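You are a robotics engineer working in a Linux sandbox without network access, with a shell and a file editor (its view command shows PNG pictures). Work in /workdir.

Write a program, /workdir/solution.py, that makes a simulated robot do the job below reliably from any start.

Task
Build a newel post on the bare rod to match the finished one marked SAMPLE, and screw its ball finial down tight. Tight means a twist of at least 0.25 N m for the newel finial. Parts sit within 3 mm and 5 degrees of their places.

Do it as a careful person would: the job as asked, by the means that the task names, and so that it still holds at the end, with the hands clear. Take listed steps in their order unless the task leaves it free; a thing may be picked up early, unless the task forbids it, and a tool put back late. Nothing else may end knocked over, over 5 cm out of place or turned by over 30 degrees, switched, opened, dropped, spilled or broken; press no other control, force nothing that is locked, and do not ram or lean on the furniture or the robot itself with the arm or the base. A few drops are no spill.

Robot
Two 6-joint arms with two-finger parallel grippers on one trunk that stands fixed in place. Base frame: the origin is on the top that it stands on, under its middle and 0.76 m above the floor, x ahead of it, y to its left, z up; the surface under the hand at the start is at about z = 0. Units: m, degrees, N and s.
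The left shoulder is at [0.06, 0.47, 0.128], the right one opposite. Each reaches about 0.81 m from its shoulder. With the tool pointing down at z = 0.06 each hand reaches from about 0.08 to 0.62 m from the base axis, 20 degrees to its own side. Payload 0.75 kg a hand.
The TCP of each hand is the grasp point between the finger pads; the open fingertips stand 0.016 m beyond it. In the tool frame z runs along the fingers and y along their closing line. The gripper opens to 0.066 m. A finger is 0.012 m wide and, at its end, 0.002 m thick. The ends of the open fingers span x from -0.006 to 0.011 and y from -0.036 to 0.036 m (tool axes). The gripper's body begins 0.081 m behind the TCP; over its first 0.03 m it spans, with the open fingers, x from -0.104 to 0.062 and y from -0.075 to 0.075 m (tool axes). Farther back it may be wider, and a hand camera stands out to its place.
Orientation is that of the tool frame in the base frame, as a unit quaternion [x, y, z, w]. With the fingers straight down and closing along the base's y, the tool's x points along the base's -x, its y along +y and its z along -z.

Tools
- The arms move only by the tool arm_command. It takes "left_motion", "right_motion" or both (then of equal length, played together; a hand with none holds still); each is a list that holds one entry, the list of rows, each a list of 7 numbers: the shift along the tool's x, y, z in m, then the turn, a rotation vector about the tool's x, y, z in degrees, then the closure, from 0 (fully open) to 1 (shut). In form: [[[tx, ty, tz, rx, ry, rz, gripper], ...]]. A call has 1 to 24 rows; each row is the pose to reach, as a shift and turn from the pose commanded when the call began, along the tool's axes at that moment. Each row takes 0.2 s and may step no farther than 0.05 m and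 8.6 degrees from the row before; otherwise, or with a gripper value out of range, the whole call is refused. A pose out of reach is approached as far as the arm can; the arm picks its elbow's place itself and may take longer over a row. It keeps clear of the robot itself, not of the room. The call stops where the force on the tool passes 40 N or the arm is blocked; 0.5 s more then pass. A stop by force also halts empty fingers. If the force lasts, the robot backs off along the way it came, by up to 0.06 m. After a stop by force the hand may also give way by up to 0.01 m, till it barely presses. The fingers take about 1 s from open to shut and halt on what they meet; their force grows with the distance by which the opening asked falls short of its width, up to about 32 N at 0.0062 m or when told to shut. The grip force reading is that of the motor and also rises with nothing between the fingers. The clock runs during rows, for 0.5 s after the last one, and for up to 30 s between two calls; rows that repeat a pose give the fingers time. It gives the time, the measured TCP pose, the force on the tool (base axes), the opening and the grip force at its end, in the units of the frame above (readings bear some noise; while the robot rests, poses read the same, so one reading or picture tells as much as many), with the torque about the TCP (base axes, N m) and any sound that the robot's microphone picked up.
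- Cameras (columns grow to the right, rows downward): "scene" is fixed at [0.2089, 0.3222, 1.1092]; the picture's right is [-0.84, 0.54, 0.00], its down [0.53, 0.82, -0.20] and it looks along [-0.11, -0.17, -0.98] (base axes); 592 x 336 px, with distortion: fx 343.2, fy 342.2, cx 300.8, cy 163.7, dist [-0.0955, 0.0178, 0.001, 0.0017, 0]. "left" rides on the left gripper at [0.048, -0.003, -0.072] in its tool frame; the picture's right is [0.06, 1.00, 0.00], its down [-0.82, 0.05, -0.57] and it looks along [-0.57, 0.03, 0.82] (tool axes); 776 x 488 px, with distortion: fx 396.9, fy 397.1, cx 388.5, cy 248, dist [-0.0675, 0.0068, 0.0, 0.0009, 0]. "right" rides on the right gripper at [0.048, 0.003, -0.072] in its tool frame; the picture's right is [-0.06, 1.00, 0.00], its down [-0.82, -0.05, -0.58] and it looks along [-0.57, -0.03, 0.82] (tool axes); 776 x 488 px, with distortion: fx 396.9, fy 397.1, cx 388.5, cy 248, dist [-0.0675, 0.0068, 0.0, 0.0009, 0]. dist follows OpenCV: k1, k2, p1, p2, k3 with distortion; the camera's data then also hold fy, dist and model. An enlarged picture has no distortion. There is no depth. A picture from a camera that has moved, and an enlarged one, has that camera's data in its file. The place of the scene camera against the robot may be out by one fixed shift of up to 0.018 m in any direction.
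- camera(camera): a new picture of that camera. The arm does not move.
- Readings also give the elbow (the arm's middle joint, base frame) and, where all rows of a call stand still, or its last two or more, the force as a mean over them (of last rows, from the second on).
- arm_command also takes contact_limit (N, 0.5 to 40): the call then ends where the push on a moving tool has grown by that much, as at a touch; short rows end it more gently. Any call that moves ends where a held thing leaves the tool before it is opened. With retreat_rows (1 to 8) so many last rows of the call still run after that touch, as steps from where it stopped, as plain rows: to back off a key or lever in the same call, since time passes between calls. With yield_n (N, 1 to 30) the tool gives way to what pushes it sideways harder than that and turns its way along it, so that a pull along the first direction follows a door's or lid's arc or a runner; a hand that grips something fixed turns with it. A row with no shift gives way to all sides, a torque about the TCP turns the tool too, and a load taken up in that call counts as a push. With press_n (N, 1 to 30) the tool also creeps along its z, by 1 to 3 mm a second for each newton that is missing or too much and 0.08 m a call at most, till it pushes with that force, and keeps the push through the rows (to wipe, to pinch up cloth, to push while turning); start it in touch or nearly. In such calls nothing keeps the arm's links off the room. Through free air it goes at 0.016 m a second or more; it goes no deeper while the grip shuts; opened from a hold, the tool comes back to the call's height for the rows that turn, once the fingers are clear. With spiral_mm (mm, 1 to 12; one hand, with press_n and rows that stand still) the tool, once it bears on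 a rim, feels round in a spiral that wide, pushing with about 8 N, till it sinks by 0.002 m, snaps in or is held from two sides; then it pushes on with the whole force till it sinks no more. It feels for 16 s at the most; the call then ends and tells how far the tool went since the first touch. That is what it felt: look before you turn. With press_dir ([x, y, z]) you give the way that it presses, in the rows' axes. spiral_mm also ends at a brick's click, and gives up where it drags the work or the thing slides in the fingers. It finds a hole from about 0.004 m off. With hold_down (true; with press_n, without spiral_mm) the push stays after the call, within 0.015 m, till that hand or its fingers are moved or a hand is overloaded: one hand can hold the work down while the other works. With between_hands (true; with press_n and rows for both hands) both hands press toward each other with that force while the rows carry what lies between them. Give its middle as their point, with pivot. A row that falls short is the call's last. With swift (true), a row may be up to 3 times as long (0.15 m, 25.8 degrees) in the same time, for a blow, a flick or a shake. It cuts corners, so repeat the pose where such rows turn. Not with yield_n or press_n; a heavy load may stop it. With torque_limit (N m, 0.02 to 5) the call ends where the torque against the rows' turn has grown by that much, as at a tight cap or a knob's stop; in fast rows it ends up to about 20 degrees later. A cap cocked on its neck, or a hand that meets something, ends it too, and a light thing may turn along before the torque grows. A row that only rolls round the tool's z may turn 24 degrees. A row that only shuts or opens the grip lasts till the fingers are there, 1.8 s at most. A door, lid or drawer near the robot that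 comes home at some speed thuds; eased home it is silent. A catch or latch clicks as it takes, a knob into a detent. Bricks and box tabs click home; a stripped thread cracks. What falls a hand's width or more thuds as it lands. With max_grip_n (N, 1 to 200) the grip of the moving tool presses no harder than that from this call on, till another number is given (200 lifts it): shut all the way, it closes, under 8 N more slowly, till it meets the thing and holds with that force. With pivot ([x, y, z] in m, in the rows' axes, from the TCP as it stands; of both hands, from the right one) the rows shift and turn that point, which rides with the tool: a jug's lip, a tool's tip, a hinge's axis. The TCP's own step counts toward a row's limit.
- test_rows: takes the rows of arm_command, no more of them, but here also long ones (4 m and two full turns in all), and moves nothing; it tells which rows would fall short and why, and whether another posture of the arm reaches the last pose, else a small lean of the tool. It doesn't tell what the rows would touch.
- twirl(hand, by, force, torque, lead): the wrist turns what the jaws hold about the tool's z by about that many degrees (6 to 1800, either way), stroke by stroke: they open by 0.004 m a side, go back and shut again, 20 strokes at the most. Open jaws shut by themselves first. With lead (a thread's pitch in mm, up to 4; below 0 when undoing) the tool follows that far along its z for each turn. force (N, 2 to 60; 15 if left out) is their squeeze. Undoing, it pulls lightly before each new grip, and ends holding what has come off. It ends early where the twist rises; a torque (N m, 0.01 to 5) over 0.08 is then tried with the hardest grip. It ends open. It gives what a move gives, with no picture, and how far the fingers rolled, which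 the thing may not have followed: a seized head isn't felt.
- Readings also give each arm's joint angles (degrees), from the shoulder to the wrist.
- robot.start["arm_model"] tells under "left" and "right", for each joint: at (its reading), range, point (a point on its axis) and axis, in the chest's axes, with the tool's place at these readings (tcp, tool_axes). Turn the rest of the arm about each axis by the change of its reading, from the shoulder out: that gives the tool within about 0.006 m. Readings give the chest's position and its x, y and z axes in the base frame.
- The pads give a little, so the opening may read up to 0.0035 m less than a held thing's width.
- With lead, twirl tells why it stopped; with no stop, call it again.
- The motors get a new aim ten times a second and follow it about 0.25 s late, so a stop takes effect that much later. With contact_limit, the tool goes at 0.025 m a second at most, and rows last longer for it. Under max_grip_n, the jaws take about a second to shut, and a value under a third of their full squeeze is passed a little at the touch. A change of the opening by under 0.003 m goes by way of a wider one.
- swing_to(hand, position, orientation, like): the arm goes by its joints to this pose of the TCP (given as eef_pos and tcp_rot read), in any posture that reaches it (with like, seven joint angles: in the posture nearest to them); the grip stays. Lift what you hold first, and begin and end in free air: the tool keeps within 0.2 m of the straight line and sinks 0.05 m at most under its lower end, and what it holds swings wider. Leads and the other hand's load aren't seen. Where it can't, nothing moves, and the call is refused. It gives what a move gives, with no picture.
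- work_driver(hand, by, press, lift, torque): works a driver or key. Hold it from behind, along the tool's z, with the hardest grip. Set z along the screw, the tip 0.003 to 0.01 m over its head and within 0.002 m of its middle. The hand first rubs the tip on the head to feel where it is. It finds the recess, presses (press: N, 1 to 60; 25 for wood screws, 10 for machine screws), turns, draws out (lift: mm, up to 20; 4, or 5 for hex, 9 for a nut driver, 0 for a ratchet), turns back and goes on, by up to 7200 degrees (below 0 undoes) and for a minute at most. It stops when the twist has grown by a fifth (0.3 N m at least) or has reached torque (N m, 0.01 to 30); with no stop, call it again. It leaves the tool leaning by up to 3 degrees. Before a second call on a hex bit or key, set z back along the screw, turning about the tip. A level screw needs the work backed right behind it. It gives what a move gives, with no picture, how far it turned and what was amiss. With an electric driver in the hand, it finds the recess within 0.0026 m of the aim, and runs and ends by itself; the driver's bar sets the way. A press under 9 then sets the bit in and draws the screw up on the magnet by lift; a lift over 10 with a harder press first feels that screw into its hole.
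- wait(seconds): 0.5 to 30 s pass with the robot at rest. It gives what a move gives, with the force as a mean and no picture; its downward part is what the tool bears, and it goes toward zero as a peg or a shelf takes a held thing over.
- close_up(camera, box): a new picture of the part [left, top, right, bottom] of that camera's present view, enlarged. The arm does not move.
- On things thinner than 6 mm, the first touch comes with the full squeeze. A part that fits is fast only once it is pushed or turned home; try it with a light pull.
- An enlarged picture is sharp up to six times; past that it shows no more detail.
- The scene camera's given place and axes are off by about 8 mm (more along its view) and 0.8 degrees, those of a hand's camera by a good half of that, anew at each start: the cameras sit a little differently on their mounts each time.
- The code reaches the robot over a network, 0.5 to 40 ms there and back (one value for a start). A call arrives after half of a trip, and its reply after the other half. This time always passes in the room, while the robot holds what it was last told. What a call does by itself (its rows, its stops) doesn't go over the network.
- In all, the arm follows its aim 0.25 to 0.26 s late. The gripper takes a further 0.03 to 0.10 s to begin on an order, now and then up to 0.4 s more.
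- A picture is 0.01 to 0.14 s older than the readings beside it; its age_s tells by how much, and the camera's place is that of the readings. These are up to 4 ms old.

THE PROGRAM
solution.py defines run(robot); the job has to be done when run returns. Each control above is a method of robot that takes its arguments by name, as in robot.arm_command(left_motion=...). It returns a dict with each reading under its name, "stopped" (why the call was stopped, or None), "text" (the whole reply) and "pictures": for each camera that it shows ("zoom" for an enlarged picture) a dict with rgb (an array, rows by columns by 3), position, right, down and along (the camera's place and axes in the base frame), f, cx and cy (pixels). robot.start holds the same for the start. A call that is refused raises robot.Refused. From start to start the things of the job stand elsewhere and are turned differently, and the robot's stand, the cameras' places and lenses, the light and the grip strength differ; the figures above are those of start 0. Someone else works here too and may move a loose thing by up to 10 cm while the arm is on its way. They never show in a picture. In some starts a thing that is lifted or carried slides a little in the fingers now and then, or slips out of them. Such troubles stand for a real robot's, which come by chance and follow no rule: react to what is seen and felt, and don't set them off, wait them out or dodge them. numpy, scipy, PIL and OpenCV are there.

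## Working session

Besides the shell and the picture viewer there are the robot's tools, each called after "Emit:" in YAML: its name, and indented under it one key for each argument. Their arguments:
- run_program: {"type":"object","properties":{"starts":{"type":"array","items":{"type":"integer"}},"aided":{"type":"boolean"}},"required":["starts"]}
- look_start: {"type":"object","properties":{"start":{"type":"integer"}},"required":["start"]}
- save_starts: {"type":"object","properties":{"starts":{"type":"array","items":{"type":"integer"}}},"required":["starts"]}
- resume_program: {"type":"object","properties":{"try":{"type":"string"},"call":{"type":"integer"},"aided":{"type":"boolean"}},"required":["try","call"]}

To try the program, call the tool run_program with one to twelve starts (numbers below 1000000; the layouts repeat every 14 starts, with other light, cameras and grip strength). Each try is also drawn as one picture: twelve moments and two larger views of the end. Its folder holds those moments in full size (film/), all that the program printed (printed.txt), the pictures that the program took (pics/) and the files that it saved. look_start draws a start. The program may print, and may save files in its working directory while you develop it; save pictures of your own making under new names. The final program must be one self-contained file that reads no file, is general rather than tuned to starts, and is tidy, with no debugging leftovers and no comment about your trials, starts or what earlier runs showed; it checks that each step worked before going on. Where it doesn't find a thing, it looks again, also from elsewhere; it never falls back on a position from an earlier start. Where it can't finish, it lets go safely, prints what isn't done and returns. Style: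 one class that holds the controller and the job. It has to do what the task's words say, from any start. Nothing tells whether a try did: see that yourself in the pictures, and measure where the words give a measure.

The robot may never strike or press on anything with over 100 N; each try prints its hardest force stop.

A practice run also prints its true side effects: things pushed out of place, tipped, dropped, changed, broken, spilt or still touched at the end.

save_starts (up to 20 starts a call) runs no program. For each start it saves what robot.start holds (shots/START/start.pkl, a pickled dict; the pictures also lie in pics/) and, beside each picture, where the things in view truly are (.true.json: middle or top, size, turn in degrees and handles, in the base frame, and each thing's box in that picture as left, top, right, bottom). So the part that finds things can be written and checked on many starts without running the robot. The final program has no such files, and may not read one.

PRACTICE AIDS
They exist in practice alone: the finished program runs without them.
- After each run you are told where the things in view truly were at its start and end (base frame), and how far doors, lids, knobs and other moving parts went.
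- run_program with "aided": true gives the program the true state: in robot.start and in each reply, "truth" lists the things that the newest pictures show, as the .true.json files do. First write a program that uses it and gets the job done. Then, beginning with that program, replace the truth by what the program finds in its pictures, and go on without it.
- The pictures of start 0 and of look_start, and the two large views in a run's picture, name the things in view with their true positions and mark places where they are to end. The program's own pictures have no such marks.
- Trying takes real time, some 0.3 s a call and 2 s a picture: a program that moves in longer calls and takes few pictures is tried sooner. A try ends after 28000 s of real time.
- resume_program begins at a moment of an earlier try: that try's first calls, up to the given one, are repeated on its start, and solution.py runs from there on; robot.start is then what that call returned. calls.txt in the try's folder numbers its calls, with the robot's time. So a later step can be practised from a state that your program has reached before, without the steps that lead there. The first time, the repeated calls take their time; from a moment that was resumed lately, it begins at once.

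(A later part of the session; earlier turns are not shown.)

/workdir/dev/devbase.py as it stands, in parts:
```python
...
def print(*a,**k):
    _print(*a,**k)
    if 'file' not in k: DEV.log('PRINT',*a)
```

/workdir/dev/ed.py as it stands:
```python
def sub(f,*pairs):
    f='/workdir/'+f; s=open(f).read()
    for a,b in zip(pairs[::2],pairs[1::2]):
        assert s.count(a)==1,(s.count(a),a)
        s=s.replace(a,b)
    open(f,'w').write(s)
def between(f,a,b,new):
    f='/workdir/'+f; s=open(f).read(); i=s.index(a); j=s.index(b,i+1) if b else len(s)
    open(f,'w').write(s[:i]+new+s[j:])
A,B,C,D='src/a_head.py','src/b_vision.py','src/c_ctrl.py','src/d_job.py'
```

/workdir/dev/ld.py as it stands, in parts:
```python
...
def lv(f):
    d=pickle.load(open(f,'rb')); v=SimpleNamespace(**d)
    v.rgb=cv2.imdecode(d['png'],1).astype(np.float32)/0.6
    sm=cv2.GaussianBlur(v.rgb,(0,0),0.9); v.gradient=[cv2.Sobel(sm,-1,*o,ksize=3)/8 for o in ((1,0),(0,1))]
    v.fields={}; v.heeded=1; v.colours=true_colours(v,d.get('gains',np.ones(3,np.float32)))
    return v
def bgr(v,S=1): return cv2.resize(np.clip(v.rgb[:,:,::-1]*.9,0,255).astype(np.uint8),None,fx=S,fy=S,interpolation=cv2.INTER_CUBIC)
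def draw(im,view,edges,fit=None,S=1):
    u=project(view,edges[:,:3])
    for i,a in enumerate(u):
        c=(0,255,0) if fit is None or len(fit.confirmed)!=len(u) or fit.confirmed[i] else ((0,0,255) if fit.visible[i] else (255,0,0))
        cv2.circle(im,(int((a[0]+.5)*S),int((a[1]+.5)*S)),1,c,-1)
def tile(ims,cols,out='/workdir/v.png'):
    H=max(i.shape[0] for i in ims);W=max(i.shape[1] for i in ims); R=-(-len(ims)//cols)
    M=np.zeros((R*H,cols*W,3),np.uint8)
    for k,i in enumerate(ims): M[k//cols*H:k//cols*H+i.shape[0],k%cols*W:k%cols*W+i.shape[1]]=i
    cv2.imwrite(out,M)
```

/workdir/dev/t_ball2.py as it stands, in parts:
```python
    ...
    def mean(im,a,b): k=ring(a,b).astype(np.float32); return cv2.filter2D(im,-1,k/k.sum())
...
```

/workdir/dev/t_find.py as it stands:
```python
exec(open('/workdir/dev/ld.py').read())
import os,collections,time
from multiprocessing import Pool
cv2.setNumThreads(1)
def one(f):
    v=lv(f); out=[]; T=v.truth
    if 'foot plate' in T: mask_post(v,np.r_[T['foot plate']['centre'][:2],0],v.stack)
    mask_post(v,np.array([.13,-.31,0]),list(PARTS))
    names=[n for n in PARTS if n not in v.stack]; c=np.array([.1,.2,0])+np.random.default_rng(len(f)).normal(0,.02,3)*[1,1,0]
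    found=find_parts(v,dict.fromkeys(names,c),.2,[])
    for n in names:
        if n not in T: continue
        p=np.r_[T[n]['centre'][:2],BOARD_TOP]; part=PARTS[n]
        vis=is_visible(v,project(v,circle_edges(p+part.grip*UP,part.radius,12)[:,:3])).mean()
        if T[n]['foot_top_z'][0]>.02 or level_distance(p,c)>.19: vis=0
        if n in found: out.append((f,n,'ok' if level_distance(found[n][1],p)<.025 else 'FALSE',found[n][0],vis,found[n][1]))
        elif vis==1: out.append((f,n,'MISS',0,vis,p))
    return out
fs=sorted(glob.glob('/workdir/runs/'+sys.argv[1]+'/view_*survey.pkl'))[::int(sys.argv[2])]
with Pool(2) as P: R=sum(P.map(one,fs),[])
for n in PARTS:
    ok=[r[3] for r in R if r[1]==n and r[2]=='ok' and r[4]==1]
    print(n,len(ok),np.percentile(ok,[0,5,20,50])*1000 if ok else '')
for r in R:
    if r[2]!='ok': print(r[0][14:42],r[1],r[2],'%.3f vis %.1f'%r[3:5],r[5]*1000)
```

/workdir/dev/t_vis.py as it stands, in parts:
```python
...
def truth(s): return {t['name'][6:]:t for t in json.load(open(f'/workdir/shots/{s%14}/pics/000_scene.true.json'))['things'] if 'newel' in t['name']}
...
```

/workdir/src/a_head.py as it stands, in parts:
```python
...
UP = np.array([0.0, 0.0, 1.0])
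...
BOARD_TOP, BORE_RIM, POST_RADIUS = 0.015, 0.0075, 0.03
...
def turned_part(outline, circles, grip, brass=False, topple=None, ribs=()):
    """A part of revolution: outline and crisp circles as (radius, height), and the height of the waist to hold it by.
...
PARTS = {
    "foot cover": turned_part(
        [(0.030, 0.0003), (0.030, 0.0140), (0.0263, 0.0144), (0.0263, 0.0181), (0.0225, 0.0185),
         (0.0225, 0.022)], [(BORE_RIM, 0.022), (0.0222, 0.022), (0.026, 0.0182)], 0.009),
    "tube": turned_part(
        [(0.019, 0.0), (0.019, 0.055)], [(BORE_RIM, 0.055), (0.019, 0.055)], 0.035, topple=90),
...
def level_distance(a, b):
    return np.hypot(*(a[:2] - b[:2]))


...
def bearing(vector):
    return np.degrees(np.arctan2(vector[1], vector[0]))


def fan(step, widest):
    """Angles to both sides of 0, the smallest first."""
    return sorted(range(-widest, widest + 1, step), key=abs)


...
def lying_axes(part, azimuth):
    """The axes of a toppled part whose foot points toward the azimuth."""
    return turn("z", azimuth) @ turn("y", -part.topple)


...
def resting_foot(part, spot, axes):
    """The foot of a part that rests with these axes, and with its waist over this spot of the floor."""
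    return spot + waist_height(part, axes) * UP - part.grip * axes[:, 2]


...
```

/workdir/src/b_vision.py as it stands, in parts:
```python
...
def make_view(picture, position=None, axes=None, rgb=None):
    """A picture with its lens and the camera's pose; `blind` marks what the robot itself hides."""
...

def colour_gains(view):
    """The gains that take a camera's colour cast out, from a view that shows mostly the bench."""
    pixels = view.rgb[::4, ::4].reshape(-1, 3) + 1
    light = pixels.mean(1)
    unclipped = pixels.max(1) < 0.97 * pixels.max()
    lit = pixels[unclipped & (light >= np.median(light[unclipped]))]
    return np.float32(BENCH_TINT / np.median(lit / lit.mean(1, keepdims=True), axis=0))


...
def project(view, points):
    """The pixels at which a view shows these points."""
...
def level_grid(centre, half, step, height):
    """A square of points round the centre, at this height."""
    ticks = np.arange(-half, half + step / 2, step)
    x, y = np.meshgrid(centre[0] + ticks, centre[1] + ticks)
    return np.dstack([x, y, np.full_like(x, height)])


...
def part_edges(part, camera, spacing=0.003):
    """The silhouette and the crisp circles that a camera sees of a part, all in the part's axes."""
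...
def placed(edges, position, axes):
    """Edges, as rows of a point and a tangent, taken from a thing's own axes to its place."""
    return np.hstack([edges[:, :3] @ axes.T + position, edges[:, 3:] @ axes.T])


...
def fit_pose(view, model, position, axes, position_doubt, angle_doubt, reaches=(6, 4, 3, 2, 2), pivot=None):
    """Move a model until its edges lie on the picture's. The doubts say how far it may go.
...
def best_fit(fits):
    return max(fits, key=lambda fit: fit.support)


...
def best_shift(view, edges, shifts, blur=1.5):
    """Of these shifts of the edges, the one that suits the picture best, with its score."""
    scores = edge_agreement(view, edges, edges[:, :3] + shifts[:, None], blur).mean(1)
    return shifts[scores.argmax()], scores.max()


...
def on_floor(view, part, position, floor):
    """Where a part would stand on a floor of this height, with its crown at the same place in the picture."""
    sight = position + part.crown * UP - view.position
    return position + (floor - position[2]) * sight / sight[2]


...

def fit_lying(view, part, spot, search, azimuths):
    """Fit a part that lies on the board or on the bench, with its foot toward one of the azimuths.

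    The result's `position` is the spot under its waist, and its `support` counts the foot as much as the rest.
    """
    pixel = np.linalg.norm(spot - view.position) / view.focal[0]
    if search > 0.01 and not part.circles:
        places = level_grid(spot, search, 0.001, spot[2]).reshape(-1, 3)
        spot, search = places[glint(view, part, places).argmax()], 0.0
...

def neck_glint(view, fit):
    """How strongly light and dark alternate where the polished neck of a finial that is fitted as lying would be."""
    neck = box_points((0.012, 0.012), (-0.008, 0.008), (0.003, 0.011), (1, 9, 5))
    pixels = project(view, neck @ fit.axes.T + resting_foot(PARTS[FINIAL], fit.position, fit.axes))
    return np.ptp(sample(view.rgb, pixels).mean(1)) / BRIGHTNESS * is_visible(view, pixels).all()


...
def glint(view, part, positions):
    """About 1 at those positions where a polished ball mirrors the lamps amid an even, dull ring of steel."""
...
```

Emit:
run_program:
  starts: [1060,1117,1124,245,412,247]
  aided: true

```text
start 1060: the program ran to its end; ended at 431 s after 221 calls; force stops 0; side effects: none; picture: runs/052_start1060/film.png
truly, at the start (base frame, m): newel foot plate middle [0.145, -0.024, 0.118], turned -98.0 degrees; newel foot cover middle [0.093, 0.134, 0.026], turned -86.0 degrees; newel tube middle [0.153, 0.298, 0.043], turned -86.0 degrees; newel collar middle [0.024, 0.29, 0.023], turned -86.0 degrees; newel urn middle [0.159, 0.214, 0.045], turned -86.0 degrees; newel bead middle [0.076, 0.228, 0.038], turned -86.0 degrees; newel neck ring middle [0.016, 0.169, 0.023], turned -86.0 degrees; newel finial middle [0.174, 0.129, 0.045], turned -86.0 degrees; gear wheel middle [0.512, -0.521, 0.04], turned -90.0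 degrees; cement flake middle [0.394, -0.38, 0.002], turned 29.0 degrees; cement flake middle [0.458, -0.39, 0.002], turned 71.0 degrees; cement flake middle [0.448, -0.354, 0.002], turned 48.0 degrees; cement flake middle [0.482, -0.376, 0.002], turned -57.0 degrees; cement flake middle [0.487, -0.335, 0.002], turned 35.0 degrees; wire end middle [0.461, -0.314, 0.001], turned -47.0 degrees; cement flake middle [0.426, -0.3, 0.002], turned 13.0 degrees
truly, at the end (base frame, m): newel foot plate middle [0.091, -0.079, 0.118], turned -96.0 degrees; newel foot cover middle [0.093, 0.134, 0.026], turned -86.0 degrees; newel tube middle [0.149, 0.3, 0.043], turned -102.0 degrees; newel collar middle [0.024, 0.29, 0.023], turned -86.0 degrees; newel urn middle [0.16, 0.217, 0.045], turned 64.0 degrees; newel bead middle [0.078, 0.228, 0.038], turned -129.0 degrees; newel neck ring middle [0.016, 0.169, 0.023], turned -86.0 degrees; newel finial middle [0.174, 0.129, 0.045], turned -86.0 degrees; newel parts board middle [0.089, 0.209, 0.008], turned -86.0 degrees; sheet offcut middle [0.252, 0.302, 0.001], turned -90.0 degrees; stone chip middle [0.29, 0.278, 0.005], turned -32.0 degrees; stone chip middle [0.291, 0.323, 0.006], turned -1.0 degrees; clamp nut middle [0.34, 0.317, 0.03], turned -6.0 degrees; stone chip middle [0.304, 0.342, 0.004], turned -27.0 degrees; gear wheel middle [0.512, -0.521, 0.04], turned -90.0 degrees; cement flake middle [0.394, -0.38, 0.002], turned 29.0 degrees
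real 577

start 1117: the program ran to its end; ended at 409 s after 212 calls; force stops 0; side effects: none; picture: runs/052_start1117/film.png
truly, at the start (base frame, m): newel foot plate middle [0.143, -0.031, 0.118], turned -89.0 degrees; newel foot cover middle [0.094, 0.112, 0.026], turned -90.0 degrees; newel tube middle [0.165, 0.271, 0.043], turned -90.0 degrees; newel collar middle [0.035, 0.272, 0.023], turned -90.0 degrees; newel urn middle [0.165, 0.186, 0.045], turned -90.0 degrees; newel bead middle [0.083, 0.207, 0.038], turned -90.0 degrees; newel neck ring middle [0.019, 0.152, 0.023], turned -90.0 degrees; newel finial middle [0.174, 0.101, 0.045], turned -90.0 degrees; gear wheel middle [0.512, -0.521, 0.04], turned -90.0 degrees; cement flake middle [0.394, -0.38, 0.002], turned 29.0 degrees; cement flake middle [0.458, -0.39, 0.002], turned 71.0 degrees; cement flake middle [0.448, -0.354, 0.002], turned 48.0 degrees; clamp nut middle [0.34, 0.317, 0.03], turned -6.0 degrees; cement flake middle [0.482, -0.376, 0.002], turned -57.0 degrees; gate clamp middle [0.374, 0.335, 0.026], turned -6.0 degrees; clamp nut middle [0.383, 0.306, 0.016], turned 176.0 degrees
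truly, at the end (base frame, m): newel foot plate middle [0.143, -0.031, 0.118], turned -89.0 degrees; newel foot cover middle [0.094, 0.112, 0.026], turned -90.0 degrees; newel tube middle [0.163, 0.271, 0.043], turned -108.0 degrees; newel collar middle [0.035, 0.272, 0.023], turned -90.0 degrees; newel urn middle [0.17, 0.189, 0.045], turned 11.0 degrees; newel bead middle [0.084, 0.206, 0.038], turned -113.0 degrees; newel neck ring middle [0.019, 0.152, 0.023], turned -90.0 degrees; newel finial middle [0.174, 0.101, 0.045], turned -90.0 degrees; newel parts board middle [0.094, 0.187, 0.008], turned -90.0 degrees; sheet offcut middle [0.252, 0.302, 0.001], turned -90.0 degrees; stone chip middle [0.291, 0.323, 0.006], turned -1.0 degrees; gear wheel middle [0.512, -0.521, 0.04], turned -90.0 degrees; cement flake middle [0.394, -0.38, 0.002], turned 29.0 degrees; stone chip middle [0.309, 0.058, 0.005], turned -160.0 degrees; cement flake middle [0.458, -0.39, 0.002], turned 71.0 degrees; rusty plate middle [0.296, -0.332, 0.002], turned -90.0 degrees
real 567

start 1124: the program ran to its end; ended at 320 s after 159 calls; force stops 0; side effects: newel urn is still touched; picture: runs/052_start1124/film.png
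truly, at the start (base frame, m): newel foot plate middle [0.132, -0.032, 0.118], turned -88.0 degrees; newel foot cover middle [0.095, 0.136, 0.026], turned -83.0 degrees; newel tube middle [0.143, 0.303, 0.043], turned -83.0 degrees; newel collar middle [0.014, 0.286, 0.023], turned -83.0 degrees; newel urn middle [0.154, 0.219, 0.045], turned -83.0 degrees; newel bead middle [0.07, 0.228, 0.038], turned -83.0 degrees; newel neck ring middle [0.015, 0.166, 0.023], turned -83.0 degrees; newel finial middle [0.175, 0.136, 0.045], turned -83.0 degrees; gear wheel middle [0.512, -0.521, 0.04], turned -90.0 degrees; cement flake middle [0.394, -0.38, 0.002], turned 29.0 degrees; cement flake middle [0.458, -0.39, 0.002], turned 71.0 degrees; cement flake middle [0.448, -0.354, 0.002], turned 48.0 degrees; cement flake middle [0.482, -0.376, 0.002], turned -57.0 degrees; stained base cover middle [0.394, 0.487, 0.014], turned -32.0 degrees; glass clip middle [0.381, 0.454, 0.01], turned -35.0 degrees; end cap middle [0.444, 0.441, 0.009], turned 0.0 degrees
truly, at the end (base frame, m): newel foot plate middle [0.186, -0.027, 0.118], turned -91.0 degrees; newel foot cover middle [0.095, 0.136, 0.026], turned -83.0 degrees; newel tube middle [0.143, 0.299, 0.043], turned -78.0 degrees; newel collar middle [0.014, 0.286, 0.023], turned -83.0 degrees; newel urn middle [0.136, 0.204, 0.041], turned 153.0 degrees; newel bead middle [0.07, 0.228, 0.038], turned -83.0 degrees; newel neck ring middle [0.015, 0.165, 0.023], turned -83.0 degrees; newel finial middle [0.175, 0.136, 0.045], turned -83.0 degrees; newel parts board middle [0.085, 0.21, 0.008], turned -83.0 degrees; sheet offcut middle [0.252, 0.302, 0.001], turned -90.0 degrees; stone chip middle [0.291, 0.323, 0.006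], turned -1.0 degrees; stone chip middle [0.309, 0.058, 0.005], turned -160.0 degrees; gate clamp middle [0.348, 0.286, 0.014], turned 176.0 degrees; gate clamp middle [0.374, 0.335, 0.026], turned -6.0 degrees; ball finial middle [0.229, 0.521, 0.031], turned 37.0 degrees; stone chip middle [0.308, -0.005, 0.003], turned -125.0 degrees
Setback: there is no room to take hold of the toppled urn.
Setback: the left arm was stopped: stopped in row 5 (left hand): the force on the tool changed by as much as was asked; the commanded pose now lies on the row's line, as far along as the tool got.
real 428

start 245: the program ran to its end; ended at 381 s after 202 calls; force stops 1, the hardest at 44 N; side effects: newel tube is still touched; newel ball is still touched; picture: runs/052_start245/film.png
truly, at the start (base frame, m): newel foot plate middle [0.156, -0.025, 0.118], turned -99.0 degrees; newel foot cover middle [0.098, 0.123, 0.026], turned -89.0 degrees; newel tube middle [0.164, 0.285, 0.043], turned -89.0 degrees; newel collar middle [0.034, 0.282, 0.023], turned -89.0 degrees; newel urn middle [0.166, 0.2, 0.045], turned -89.0 degrees; newel bead middle [0.084, 0.218, 0.038], turned -89.0 degrees; newel neck ring middle [0.022, 0.161, 0.023], turned -89.0 degrees; newel finial middle [0.179, 0.115, 0.045], turned -89.0 degrees; gear wheel middle [0.512, -0.521, 0.04], turned -90.0 degrees; cement flake middle [0.394, -0.38, 0.002], turned 29.0 degrees; cement flake middle [0.458, -0.39, 0.002], turned 71.0 degrees; cement flake middle [0.448, -0.354, 0.002], turned 48.0 degrees; cement flake middle [0.482, -0.376, 0.002], turned -57.0 degrees; cement flake middle [0.487, -0.335, 0.002], turned 35.0 degrees; ball finial middle [0.317, 0.55,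 0.034], turned 151.0 degrees; wire end middle [0.461, -0.314, 0.001], turned -47.0 degrees
truly, at the end (base frame, m): newel foot plate middle [0.156, -0.025, 0.118], turned -99.0 degrees; newel foot cover middle [0.098, 0.123, 0.026], turned -89.0 degrees; newel tube middle [0.161, 0.287, 0.043], turned -86.0 degrees; newel collar middle [0.034, 0.282, 0.023], turned -89.0 degrees; newel urn middle [0.166, 0.2, 0.045], turned -41.0 degrees; newel bead middle [0.172, 0.279, 0.094], turned 81.0 degrees; newel neck ring middle [0.022, 0.161, 0.023], turned -89.0 degrees; newel finial middle [0.179, 0.115, 0.045], turned -89.0 degrees; stone chip middle [0.29, 0.278, 0.005], turned -32.0 degrees; newel parts board middle [0.096, 0.198, 0.008], turned -89.0 degrees; stone chip middle [0.291, 0.323, 0.006], turned -1.0 degrees; stone chip middle [0.304, 0.342, 0.004], turned -27.0 degrees; clamp nut middle [0.34, 0.317, 0.03], turned -6.0 degrees; gate clamp middle [0.374, 0.335, 0.026], turned -6.0 degrees; gate clamp middle [0.348, 0.286, 0.014], turned 176.0 degrees; clamp nut middle [0.383, 0.306, 0.016], turned 176.0 degrees
Setback: the left arm was stopped: stopped in row 10 (left hand): the force on the tool passed its limit at 44 N (the readings are from after the stop); the commanded pose is now the measured one.
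real 521

start 412: the program ran to its end; ended at 303 s after 157 calls; force stops 0; side effects: newel ball is still touched; picture: runs/052_start412/film.png
truly, at the start (base frame, m): newel foot plate middle [0.148, -0.023, 0.118], turned -98.0 degrees; newel foot cover middle [0.079, 0.126, 0.026], turned -91.0 degrees; newel tube middle [0.151, 0.285, 0.043], turned -91.0 degrees; newel collar middle [0.021, 0.287, 0.023], turned -91.0 degrees; newel urn middle [0.15, 0.2, 0.045], turned -91.0 degrees; newel bead middle [0.069, 0.221, 0.038], turned -91.0 degrees; newel neck ring middle [0.005, 0.167, 0.023], turned -91.0 degrees; newel finial middle [0.159, 0.115, 0.045], turned -91.0 degrees; gear wheel middle [0.512, -0.521, 0.04], turned -90.0 degrees; cement flake middle [0.394, -0.38, 0.002], turned 29.0 degrees; cement flake middle [0.458, -0.39, 0.002], turned 71.0 degrees; cement flake middle [0.448, -0.354, 0.002], turned 48.0 degrees; cement flake middle [0.482, -0.376, 0.002], turned -57.0 degrees; clamp nut middle [0.34, 0.317, 0.03], turned -6.0 degrees; gate clamp middle [0.374, 0.335, 0.026], turned -6.0 degrees; wire end middle [0.461, -0.314, 0.001], turned -47.0 degrees
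truly, at the end (base frame, m): 
Setback: the tube slipped out of the fingers.
Setback: the urn isn't where it was.
Setback: the left arm was stopped: stopped in row 11 (left hand): the force on the tool changed by as much as was asked; the commanded pose now lies on the row's line, as far along as the tool got.
real 430

start 247: the program ran to its end; ended at 387 s after 205 calls; force stops 0; side effects: newel tube is still touched; picture: runs/052_start247/film.png
truly, at the start (base frame, m): newel foot plate middle [0.158, -0.03, 0.118], turned -100.0 degrees; newel foot cover middle [0.1, 0.122, 0.026], turned -90.0 degrees; newel tube middle [0.169, 0.283, 0.043], turned -90.0 degrees; newel collar middle [0.039, 0.282, 0.023], turned -90.0 degrees; newel urn middle [0.17, 0.198, 0.045], turned -90.0 degrees; newel bead middle [0.088, 0.217, 0.038], turned -90.0 degrees; newel neck ring middle [0.025, 0.162, 0.023], turned -90.0 degrees; newel finial middle [0.18, 0.113, 0.045], turned -90.0 degrees; gear wheel middle [0.512, -0.521, 0.04], turned -90.0 degrees; cement flake middle [0.394, -0.38, 0.002], turned 29.0 degrees; cement flake middle [0.458, -0.39, 0.002], turned 71.0 degrees; cement flake middle [0.448, -0.354, 0.002], turned 48.0 degrees; cement flake middle [0.487, -0.335, 0.002], turned 35.0 degrees; wire end middle [0.461, -0.314, 0.001], turned -47.0 degrees; cement flake middle [0.426, -0.3, 0.002], turned 13.0 degrees; rusty plate middle [0.296, -0.332, 0.002], turned -90.0 degrees
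truly, at the end (base frame, m): newel foot plate middle [0.158, -0.03, 0.118], turned -100.0 degrees; newel foot cover middle [0.1, 0.122, 0.026], turned -90.0 degrees; newel tube middle [0.168, 0.285, 0.043], turned -80.0 degrees; newel collar middle [0.039, 0.282, 0.023], turned -90.0 degrees; newel urn middle [0.24, 0.222, 0.03], turned 168.0 degrees; newel bead middle [0.169, 0.287, 0.093], turned 90.0 degrees; newel neck ring middle [0.025, 0.162, 0.023], turned -90.0 degrees; newel finial middle [0.18, 0.113, 0.045], turned -90.0 degrees; sheet offcut middle [0.252, 0.302, 0.001], turned -90.0 degrees; newel parts board middle [0.1, 0.197, 0.008], turned -90.0 degrees; stone chip middle [0.29, 0.278, 0.005], turned -32.0 degrees; stone chip middle [0.291, 0.323, 0.006], turned -1.0 degrees; stone chip middle [0.304, 0.342, 0.004], turned -27.0 degrees; clamp nut middle [0.34, 0.317, 0.03], turned -6.0 degrees; gate clamp middle [0.348, 0.286, 0.014], turned 176.0 degrees; gate clamp middle [0.374, 0.335, 0.026], turned -6.0 degrees
Setback: the left arm was stopped: stopped in row 12 (left hand): the force on the tool changed by as much as was asked; the commanded pose now lies on the row's line, as far along as the tool got.
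Setback: the urn slipped out of the fingers.
Setback: the bead slipped out of the fingers.
real 535
```

```bash
cd /workdir; for s in 1060 1117 1124 245 412 247; do echo == $s; grep -h "TOPPLE\|RIGHTING\|TRUTH\|PRINT" runs/052_start$s/dev.log | cut -c1-150; done
```

```text
== 1060
61 TOPPLE tube [169.2 284.1  15. ] 188
82 TRUTH ('tube', [0.16, 0.284, 0.034], 90, 98.0)
85 RIGHTING tube foot 188 left grip -162 44 stand [156.  301.2  12.4] upright down 45 -46 jaw tilt -10 0.1s
105 TRUTH ('tube', [0.149, 0.3, 0.043], 0, -102.0)
121 TOPPLE urn [159.4 215.1  15. ] 197
142 TRUTH ('urn', [0.149, 0.216, 0.041], 72, 104.0)
144 RIGHTING urn foot 197 left grip -173 44 stand [161.3 216.   13.9] upright down 162 -28 jaw tilt 10 0.3s
163 TRUTH ('urn', [0.16, 0.217, 0.045], 0, 64.0)
179 TOPPLE bead [ 95.6 210.1  15. ] 343
198 TRUTH ('bead', [0.095, 0.211, 0.041], 90, 75.0)
200 RIGHTING bead foot 343 left grip -27 44 stand [ 78.1 227.   15.5] upright down -165 -46 jaw tilt 10 0.6s
221 TRUTH ('bead', [0.078, 0.228, 0.038], 0, -129.0)
221 PRINT real 577
== 1117
48 TOPPLE tube [166.9 262.8  15. ] 196
69 TRUTH ('tube', [0.15, 0.26, 0.034], 90, 106.0)
72 RIGHTING tube foot 196 left grip -154 44 stand [176.  275.1  12.5] upright down 60 -46 jaw tilt -10 0.2s
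92 TRUTH ('tube', [0.163, 0.271, 0.043], 0, -108.0)
110 TOPPLE urn [185.8 200.   15. ] 197
131 TRUTH ('urn', [0.168, 0.201, 0.041], 72, 50.0)
133 RIGHTING urn foot 197 left grip -173 44 stand [175.4 191.8  14.6] upright down 177 -28 jaw tilt 10 0.4s
152 TRUTH ('urn', [0.17, 0.189, 0.045], 0, 11.0)
169 TOPPLE bead [106.1 214.4  15. ] 351
189 TRUTH ('bead', [0.102, 0.215, 0.041], 90, 81.0)
191 RIGHTING bead foot 351 left grip -9 44 stand [ 91.5 207.7  15.7] upright down -165 -46 jaw tilt -0 0.6s
212 TRUTH ('bead', [0.084, 0.206, 0.038], 0, -113.0)
212 PRINT real 567
== 1124
62 TOPPLE tube [167.6 316.7  15. ] 198
83 TRUTH ('tube', [0.156, 0.315, 0.034], 90, 108.0)
86 RIGHTING tube foot 558 left grip -162 44 stand [147.6 303.3  11. ] upright down 45 -46 jaw tilt -0 0.2s
107 TRUTH ('tube', [0.156, 0.315, 0.034], 90, 108.0)
123 TOPPLE urn [141.9 206.1  15. ] 243
143 TRUTH ('urn', [0.134, 0.205, 0.041], 72, 153.0)
145 PRINT Setback: there is no room to take hold of the toppled urn.
159 PRINT Setback: the left arm was stopped: stopped in row 5 (left hand): the force on the tool changed by as much as was asked; the commanded pose n
159 PRINT real 428
== 245
45 TOPPLE tube [173.1 278.4  15. ] 194
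66 TRUTH ('tube', [0.164, 0.274, 0.034], 90, 104.0)
69 RIGHTING tube foot 194 left grip -156 44 stand [169.4 287.4  13.6] upright down 60 -46 jaw tilt -10 0.2s
89 TRUTH ('tube', [0.161, 0.287, 0.043], 0, -85.0)
105 TOPPLE urn [162.2 203.5  15. ] 165
126 TRUTH ('urn', [0.154, 0.212, 0.042], 72, 71.0)
128 RIGHTING urn foot 165 left grip 175 44 stand [172.4 201.7  15.1] upright down 78 -28 jaw tilt -10 0.3s
147 TRUTH ('urn', [0.166, 0.2, 0.045], 0, -41.0)
164 TOPPLE bead [ 87.  238.4  15. ] 3
184 TRUTH ('bead', [0.084, 0.24, 0.041], 90, 93.0)
186 RIGHTING bead foot 363 left grip 3 35 stand [169.4 287.4  13.6] upright down 45 -55 jaw tilt -0 0.4s
202 PRINT Setback: the left arm was stopped: stopped in row 10 (left hand): the force on the tool passed its limit at 44 N (the readings are from afte
202 PRINT real 521
== 412
45 TOPPLE tube [147.8 292.5  15. ] 170
66 TRUTH ('tube', [0.145, 0.298, 0.034], 90, 80.0)
69 RIGHTING tube foot 170 left grip 170 44 stand [149.7 288.2  12.7] upright down 45 -46 jaw tilt -0 0.2s
83 PRINT Setback: the tube slipped out of the fingers.
94 PRINT Setback: the urn isn't where it was.
113 TOPPLE bead [ 80.5 220.6  15. ] 140
134 TRUTH ('bead', [0.084, 0.219, 0.042], 90, 50.0)
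136 RIGHTING bead foot 140 left grip 140 44 stand [149.7 288.2  12.7] upright down 0 -46 jaw tilt -0 0.3s
154 PRINT Setback: the left arm was stopped: stopped in row 11 (left hand): the force on the tool changed by as much as was asked; the commanded pose 
157 TRUTH ('bead', [0.189, 0.469, 0.026], 67, -173.0)
157 PRINT real 430
== 247
49 TOPPLE tube [166.1 268.3  15. ] 192
70 TRUTH ('tube', [0.17, 0.26, 0.034], 90, 103.0)
73 RIGHTING tube foot 192 left grip -168 44 stand [162.1 281.3  11.8] upright down 45 -46 jaw tilt -0 0.1s
90 PRINT Setback: the left arm was stopped: stopped in row 12 (left hand): the force on the tool changed by as much as was asked; the commanded pose n
93 TRUTH ('tube', [0.169, 0.281, 0.043], 0, -77.0)
110 TOPPLE urn [176.9 187.5  15. ] 185
131 TRUTH ('urn', [0.178, 0.193, 0.042], 72, 85.0)
133 RIGHTING urn foot 185 left grip -175 44 stand [163.  197.9  14.1] upright down 75 -28 jaw tilt -0 0.3s
147 PRINT Setback: the urn slipped out of the fingers.
165 TOPPLE bead [ 76.9 201.2  15. ] 326
184 TRUTH ('bead', [0.084, 0.203, 0.041], 90, -124.0)
186 RIGHTING bead foot 326 left grip -34 35 stand [162.1 281.3  11.8] upright down -150 -55 jaw tilt -0 0.3s
205 PRINT Setback: the bead slipped out of the fingers.
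205 PRINT real 535
```

```bash
cd /workdir && cat > dev/shots.py <<'EOF'
exec(open('/workdir/dev/ld.py').read())
import re
def shots(runs=('052',)):
    out=[]
    for r in runs:
        for d in sorted(glob.glob(f'/workdir/runs/{r}_start*')):
            h=None
            for l in open(d+'/dev.log'):
                m=re.match(r'\d+ TOPPLE (\w+) .* (\d+)$',l)
                if m: h=int(m[2])
                m=re.match(r'\d+ SHOT (\w+) (\w+) (\S+)',l)
                if m: out.append((m[1],m[2],h,f'{d}/view_{m[3]}.pkl'))
    return out
EOF
cat > dev/t_v.py <<'EOF'
exec(open('/workdir/dev/shots.py').read())
ims=[]
for name in ('tube','urn','bead'):
  for kk in ('0','4'):
    row=[]
    for n,k,h,f in shots():
        if n!=name or k!=kk: continue
        v=lv(f); c=np.array(v.truth[n]['centre']); s=np.linalg.norm(c-v.position)/v.focal[0]; R=int(.05/s)
        u=project(v,c).astype(int); im=cv2.copyMakeBorder(bgr(v),300,300,300,300,0)
        row.append(cv2.resize(im[u[1]+300-R:u[1]+300+R,u[0]+300-R:u[0]+300+R],(200,200),interpolation=cv2.INTER_CUBIC))
    ims+=row+[np.zeros((200,200,3),np.uint8)]*(6-len(row))
tile(ims,6)
EOF
python3 dev/t_v.py
```

```text
(no output)
```

View /workdir/v.png

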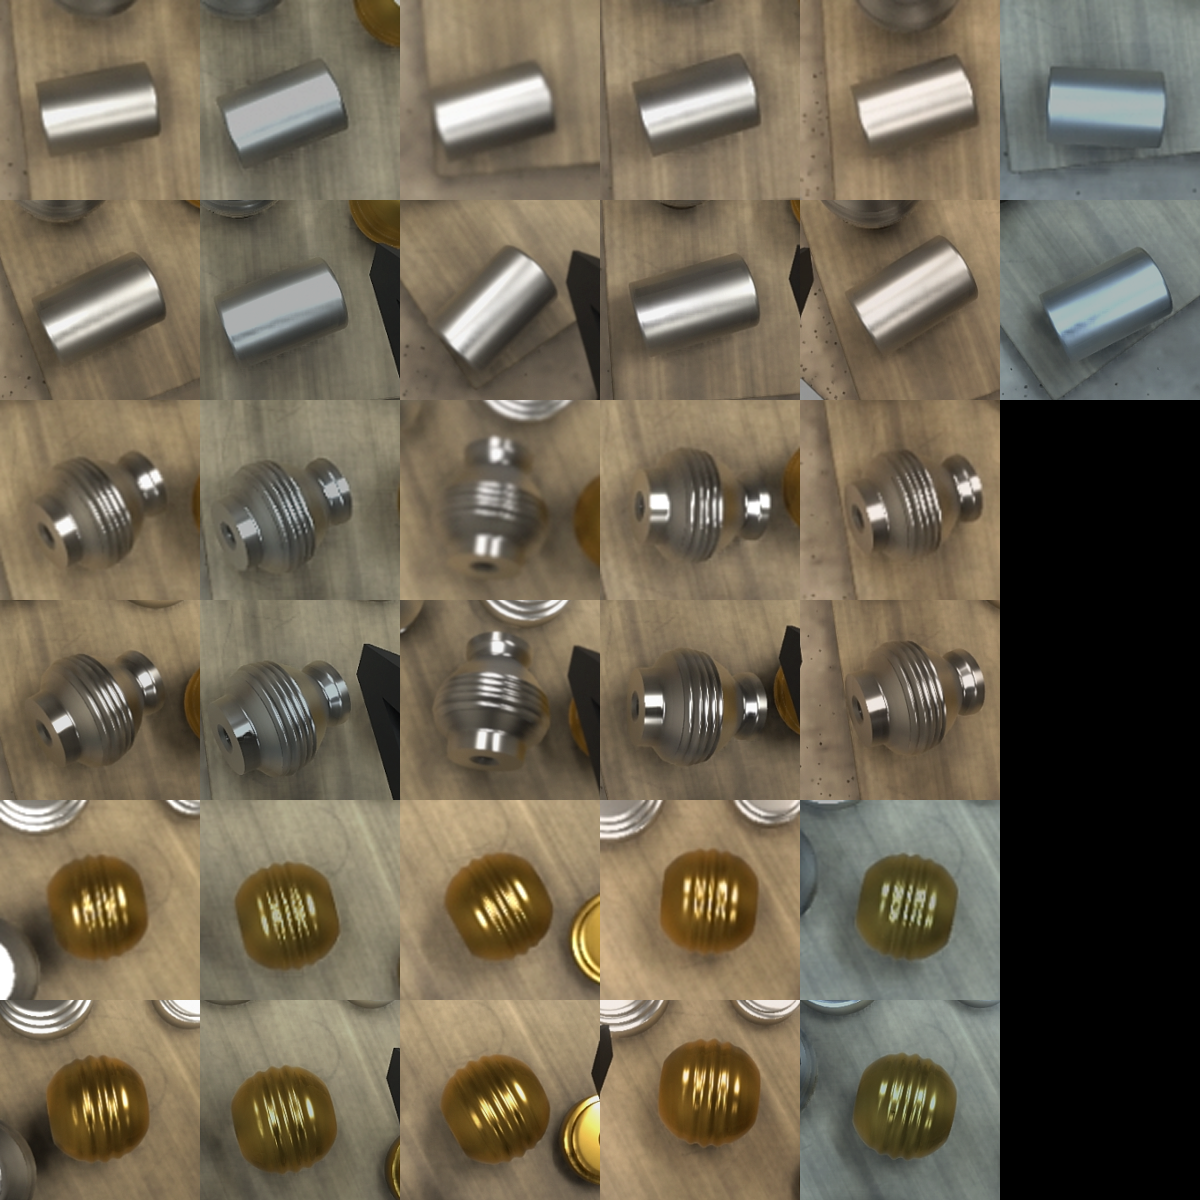

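```bash
cd /workdir && cat > dev/t_lie5.py <<'EOF'
exec(open('/workdir/dev/shots.py').read())
import time
from multiprocessing import Pool
def one(s):
    n,k,h,f=s; v=lv(f); part=PARTS[n]; c=np.array(v.truth[n]['centre'])
    if v.truth[n]['tilt']<60: return None
    w=c+(part.grip-part.height/2)*lying_axes(part,h)[:,2]+[.003,.003,0]; w[2]=BOARD_TOP
    near=fit_lying(v,part,w,.006,[h]); t=time.time()
    wide=fit_lying(v,part,w+[.008,-.008,0],.02,range(0,360,10)) if k!='near' else near
    da=(bearing(-wide.axes[:,2])-h+180)%360-180
    if part.reversible: da=(da+90)%180-90
    return n,k,'%.2f/%.2f%s'%(near.support,wide.support,'' if abs(da)<12 else '(%d)'%da)+('[%d %.0f]'%(1000*level_distance(near.position,w),1000*near.position[2]) if k=='near' else ''),f.split('/')[3][4:],time.time()-t
R=[r for r in Pool(2).map(one,[s for s in shots() if s[1] in sys.argv[1:]],4) if r]
for key,g in itertools.groupby(R,lambda r:(r[0],r[3])): print(*key,*[r[2] for r in g])
print(np.mean([r[-1] for r in R]))
EOF
time python3 dev/t_lie5.py 0 2 4 5 near | sort
```

```text
0.9027283191680908
bead start1060 0.80/0.70(77) 0.79/0.84 0.80/0.80 0.78/0.81 0.84/0.84[3 14] 0.75/0.75[4 15] 0.75/0.75[3 16] 0.66/0.66[3 16]
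bead start1117 0.88/0.82 0.86/0.85 0.38/0.85 0.36/0.86 0.91/0.91[5 13] 0.82/0.82[4 15] 0.75/0.75[4 16] 0.76/0.76[4 15]
bead start245 0.80/0.83 0.83/0.83 0.83/0.84 0.78/0.82 0.79/0.79[1 14] 0.78/0.78[1 15] 0.67/0.67[1 15] 0.67/0.67[1 15]
bead start247 0.82/0.81 0.40/0.82 0.52/0.81 0.56/0.81 0.37/0.37[8 17] 0.34/0.34[5 15] 0.30/0.30[3 -2] 0.38/0.38[8 0] 0.32/0.32[5 15]
bead start412 0.82/0.82 0.84/0.84 0.83/0.84 0.82/0.82 0.88/0.88[3 12] 0.84/0.84[3 15] 0.81/0.81[3 15] 0.83/0.83[3 15]
tube start1060 0.90/0.90 0.84/0.84 0.90/0.91 0.88/0.85 0.83/0.83[1 10] 0.75/0.75[0 13] 0.43/0.43[2 14] 0.73/0.73[1 14]
tube start1117 0.91/0.70 0.89/0.87 0.77/0.71 0.84/0.79 0.57/0.57[4 5] 0.48/0.48[8 19] 0.40/0.40[5 13] 0.30/0.30[2 13]
tube start1124 0.85/0.85 0.79/0.78 0.69/0.59 0.80/0.82 0.65/0.65[4 1] 0.59/0.59[4 2] 0.48/0.48[4 -4] 0.39/0.39[4 -2]
tube start245 0.89/0.90 0.87/0.85 0.81/0.79 0.81/0.81 0.79/0.79[1 7] 0.75/0.75[2 14] 0.54/0.54[3 12] 0.81/0.81[2 13]
tube start247 0.80/0.74 0.71/0.59(-89) 0.49/0.79 0.69/0.73 0.51/0.51[5 -0] 0.49/0.49[7 17] 0.47/0.47[9 0] 0.52/0.52[9 -2]
tube start412 0.89/0.74 0.89/0.90 0.81/0.80 0.83/0.82 0.88/0.88[3 10] 0.63/0.63[4 11] 0.58/0.58[6 0] 0.47/0.47[5 13]
urn start1060 0.63/0.64 0.64/0.64 0.61/0.61 0.64/0.62 0.65/0.65[1 13] 0.64/0.64[1 14] 0.60/0.60[1 14] 0.34/0.34[3 0]
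urn start1117 0.73/0.75 0.72/0.74 0.55/0.68 0.59/0.71 0.33/0.33[2 -0] 0.47/0.47[3 -0] 0.38/0.38[3 4] 0.36/0.36[1 -1]
urn start1124 0.30/0.44(115) 0.61/0.60 0.63/0.60 0.66/0.64
urn start245 0.54/0.43 0.56/0.57 0.56/0.60 0.63/0.64 0.66/0.66[2 16] 0.56/0.56[2 15] 0.41/0.41[2 16] 0.41/0.41[2 16]
urn start247 0.47/0.73 0.41/0.72 0.36/0.71 0.38/0.75 0.52/0.52[3 -2] 0.40/0.40[3 2] 0.40/0.40[6 14] 0.36/0.36[3 15]
real	1m17.160s
user	2m19.830s
sys	0m7.035s
```

```bash
cd /workdir && cat > dev/t_lie6.py <<'EOF'
exec(open('/workdir/dev/shots.py').read())
from multiprocessing import Pool
def one(s):
    n,k,h,f=s; v=lv(f); part=PARTS[n]; c=np.array(v.truth[n]['centre'])
    w=c+(part.grip-part.height/2)*lying_axes(part,h)[:,2]+[.003,.003,0]; w[2]=BOARD_TOP
    fit=fit_lying(v,part,w,.006,h+np.array(fan(5,10))); im=bgr(v)
    draw(im,v,placed(fit.edges,resting_foot(part,fit.position,fit.axes),fit.axes),fit)
    u=project(v,c).astype(int); im=cv2.copyMakeBorder(im,300,300,300,300,0)[u[1]+150:u[1]+450,u[0]+150:u[0]+450].copy()
    cv2.putText(im,'%.2f z%.0f az%.0f'%(fit.support,1000*fit.position[2],(bearing(-fit.axes[:,2])-h+180)%360-180),(5,15),0,.5,(255,255,255),1); return im
S=[s for s in shots() if s[1]=='near']; ims=[]
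for n,st in [a.split(':') for a in sys.argv[1:]]: ims+=[s for s in S if s[0]==n and 'start'+st in s[3]][:4]
tile(Pool(2).map(one,ims),4)
EOF
python3 dev/t_lie6.py tube:1124 tube:1117 urn:1117 urn:245
```

```text
(no output)
```

View /workdir/v.png

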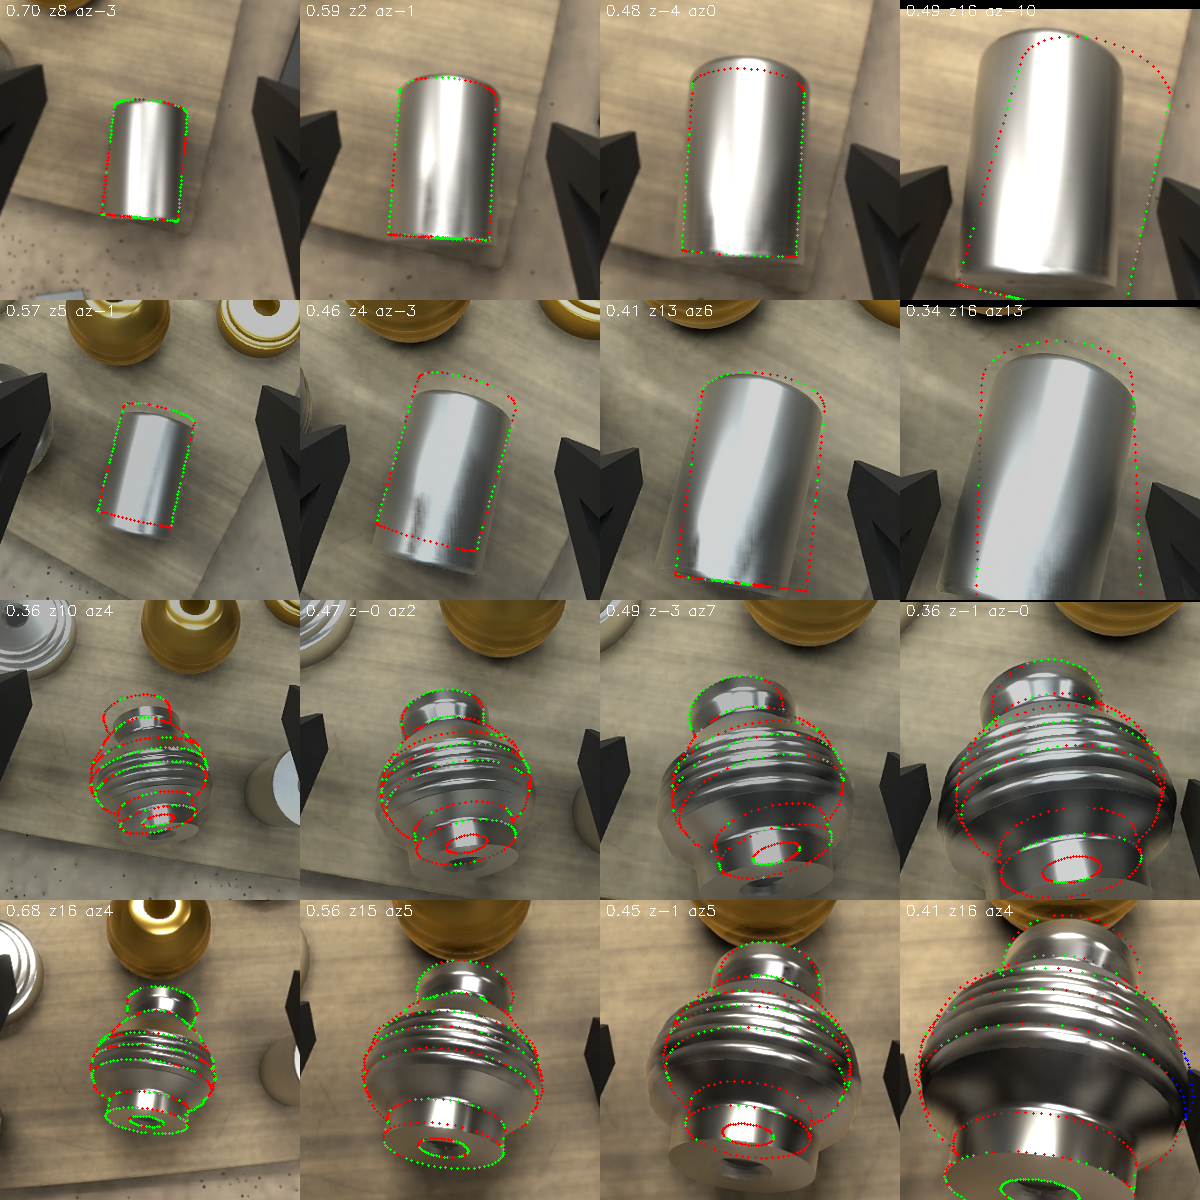

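```bash
cd /workdir && cat > /tmp/p4.py <<'EOF'
exec(open('/workdir/dev/ed.py').read())
sub(B, '''def colour_gains(view):''', '''def coarser(view, scale):
    """The view with fewer pixels, in which soft edges are crisper."""
    rgb, colours, blind = (cv2.resize(image, None, fx=scale, fy=scale, interpolation=cv2.INTER_AREA)
                           for image in (view.rgb, view.colours, view.blind))
    (f, fy), (cx, cy) = scale * view.focal, scale * (view.centre + 0.5) - 0.5
    small = make_view({"f": f, "fy": fy, "cx": cx, "cy": cy, "dist": view.dist}, view.position, view.axes, rgb)
    small.colours, small.blind = colours, blind
    return small


def colour_gains(view):''')
between(B, 'def fit_lying(', 'def neck_glint(', '''import os
PIX,BL=float(os.environ.get('PIX',.0006)),float(os.environ.get('BL',1.0))
def fit_lying(view, part, spot, search, azimuths):
    """Fit a part that lies on the board or on the bench, with its foot toward one of the azimuths.

    The result's `position` is the spot under its waist, and its `support` counts the foot as much as the rest.
    """
    pixel = PIX
    view = coarser(view, min(np.linalg.norm(spot + part.radius * UP - view.position) / view.focal[0] / pixel, 1))
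    if search > 0.01 and not part.circles:
        places = level_grid(spot, search, 0.001, spot[2]).reshape(-1, 3)
        spot, search = places[glint(view, part, places).argmax()], 0.0
    ribs = [(np.interp(height, part.outline[:, 1], part.outline[:, 0]), height) for height in part.ribs]
    ribbed = turned_part(part.outline, part.circles + ribs, part.grip)
    shifts = level_grid([0, 0], max(search, 0.005), 1.5 * pixel, 0).reshape(-1, 3)

    def guess(floor, axes):
        foot = resting_foot(part, on_floor(view, part, spot, floor), axes)
        edges = placed(part_edges(ribbed, (view.position - foot) @ axes), foot, axes)
        shift, score = best_shift(view, edges, shifts, BL)
        return score, foot + shift, axes

    def refined(foot, axes):
        fit = fit_pose(view, lambda camera: part_edges(ribbed, camera, 0.002), foot, axes, (0.003, 0.003, 0.002),
                       (2, 2, 5), (4, 3, 2), part.grip * UP)
        at_foot = fit.edges[:, 2] < 0.014
        fit.support = np.mean([fit.confirmed[end].sum() / max(fit.visible[end].sum(), 0.6 * end.sum(), 1)
                               for end in (at_foot, ~at_foot)])
        fit.position = fit.position - resting_foot(part, np.zeros(3), fit.axes)
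        return fit

    guesses = [sorted((guess(floor, lying_axes(part, azimuth)) for azimuth in azimuths), key=lambda g: -g[0])
               for floor in (BOARD_TOP, 0)]
    return best_fit(refined(foot, axes) for ranked in guesses for _, foot, axes in ranked[:3])


''')
EOF
python3 /tmp/p4.py; cat > dev/t_lie5.py <<'EOF'
exec(open('/workdir/dev/shots.py').read())
import time
from multiprocessing import Pool
S=shots()
def seed(s,v):
    n,k,h,f=s; part=PARTS[n]; w=np.array(v.truth[n]['centre'])+(part.grip-part.height/2)*lying_axes(part,h)[:,2]+[.003,.003,0]; w[2]=BOARD_TOP; return w
def one(key):
    out=[]; part=PARTS[key[0]]; w=None; ok=0
    for s in [s for s in S if (s[0],s[3].split('/')[3])==key and s[1] in ('2','3','4','5','near')]:
        n,k,h,f=s; v=lv(f)
        if v.truth[n]['tilt']<60: continue
        if k!='near': fit=fit_lying(v,part,seed(s,v)+[.008,-.008,0],.02,range(0,360,10)); az=bearing(-fit.axes[:,2])
        else:
            az=az if abs((az-h+90)%180-90)<25 else h; az=az if abs((az-h+180)%360-180)<90 else az+180
            fit=fit_lying(v,part,seed(s,v) if w is None else w,.025 if w is None else .005,az+np.array(fan(5,10))); w=on_floor(v,part,fit.position,BOARD_TOP)
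        da=(bearing(-fit.axes[:,2])-h+180)%360-180
        if part.reversible: da=(da+90)%180-90
        out.append('%.2f%s%s'%(fit.support,'' if abs(da)<12 else '(%d)'%da,'' if abs(fit.position[2]-.015)<.006 else 'z%.0f'%(1000*fit.position[2]))+(' |' if k=='5' else ''))
    return key[0],key[1][9:],*out
for r in Pool(2).map(one,sorted({(s[0],s[3].split('/')[3]) for s in S}),1): print(*r)
EOF
for p in ".0006 1.0" ".0009 1.0"; do set -- $p; echo PIX $1 BL $2; PIX=$1 BL=$2 python3 dev/t_lie5.py; done
```

```text
PIX .0006 BL 1.0
bead 1060 0.83 0.85 0.83 0.84 | 0.84 0.82 0.84 0.83
bead 1117 0.84 0.88 0.83 0.85 | 0.90 0.91 0.90 0.91
bead 245 0.84 0.86 0.84 0.81 | 0.82 0.82 0.81 0.89
bead 247 0.80 0.83 0.82 0.82 | 0.85 0.84 0.83 0.66 0.83
bead 412 0.83 0.86 0.84 0.82 | 0.89 0.91 0.88 0.92
tube 1060 0.83 0.82z3 0.87 0.88 | 0.77z5 0.85 0.85 0.80
tube 1117 0.85 0.85z7 0.61 0.76z6 | 0.76z4 0.79 0.83 0.90
tube 1124 0.80z4 0.78z1 0.76z-2 0.78z5 | 0.67z1 0.79z4 0.82z4 0.91z4
tube 245 0.84 0.79 0.84 0.78 | 0.76 0.89 0.85 0.88
tube 247 0.74 0.84z2 0.76 0.51 | 0.66z5 0.73 0.69 0.81z7
tube 412 0.84 0.71 0.81 0.83 | 0.82 0.89z8 0.85z8 0.86z8
urn 1060 0.62 0.67 0.61 0.61 | 0.67 0.65 0.62 0.73
urn 1117 0.71 0.78 0.68 0.68 | 0.76 0.75 0.75 0.77
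urn 1124 0.61 0.71 0.64 0.62 |
urn 245 0.54z3 0.69 0.61 0.65 | 0.65 0.67 0.66 0.70
urn 247 0.72 0.77 0.76 0.70 | 0.75 0.78 0.70 0.78
PIX .0009 BL 1.0
bead 1060 0.81 0.86z8 0.83 0.82(-12) | 0.80z8 0.77(-12) 0.80 0.87
bead 1117 0.84z8 0.87 0.82 0.83 | 0.89 0.91 0.92 0.93
bead 245 0.81 0.84 0.81 0.81(-13) | 0.79 0.80 0.80 0.89
bead 247 0.76 0.81 0.80 0.81 | 0.81 0.83 0.85 0.79 0.89
bead 412 0.80 0.84 0.80 0.81 | 0.89z9 0.91 0.89 0.92
tube 1060 0.84z5 0.84z3 0.88z7 0.85z6 | 0.73 0.60 0.58 0.56z2
tube 1117 0.89 0.83z2 0.74 0.60 | 0.78z3 0.91 0.86 0.95
tube 1124 0.85 0.84z1 0.85z9 0.79z4 | 0.81z1 0.85z7 0.84z4 0.91z4
tube 245 0.83z5 0.82 0.86 0.80 | 0.80 0.89 0.84 0.94
tube 247 0.73z1 0.83z2 0.78z3 0.67 | 0.75z6 0.86z5 0.83z8 0.91z6
tube 412 0.86 0.87z4 0.81z6 0.90z6 | 0.66 0.66 0.89z8 0.92z7
urn 1060 0.55 0.66z6 0.56 0.56 | 0.57z7 0.60 0.58 0.58
urn 1117 0.69 0.75 0.66 0.66 | 0.72 0.75 0.68 0.67
urn 1124 0.55 0.66 0.63 0.61 |
urn 245 0.51z2 0.61 0.51 0.57 | 0.57 0.63 0.55 0.67
urn 247 0.68 0.77 0.71 0.66 | 0.73 0.78 0.76 0.76
```

```bash
cd /workdir && sed -i 's/fit_lying(v,part,w,.006,h+np.array(fan(5,10)))/fit_lying(v,part,w,.012,h+np.array(fan(5,10)))/' dev/t_lie6.py && python3 dev/t_lie6.py tube:1124 tube:247 tube:412
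```

```text
(no output)
```

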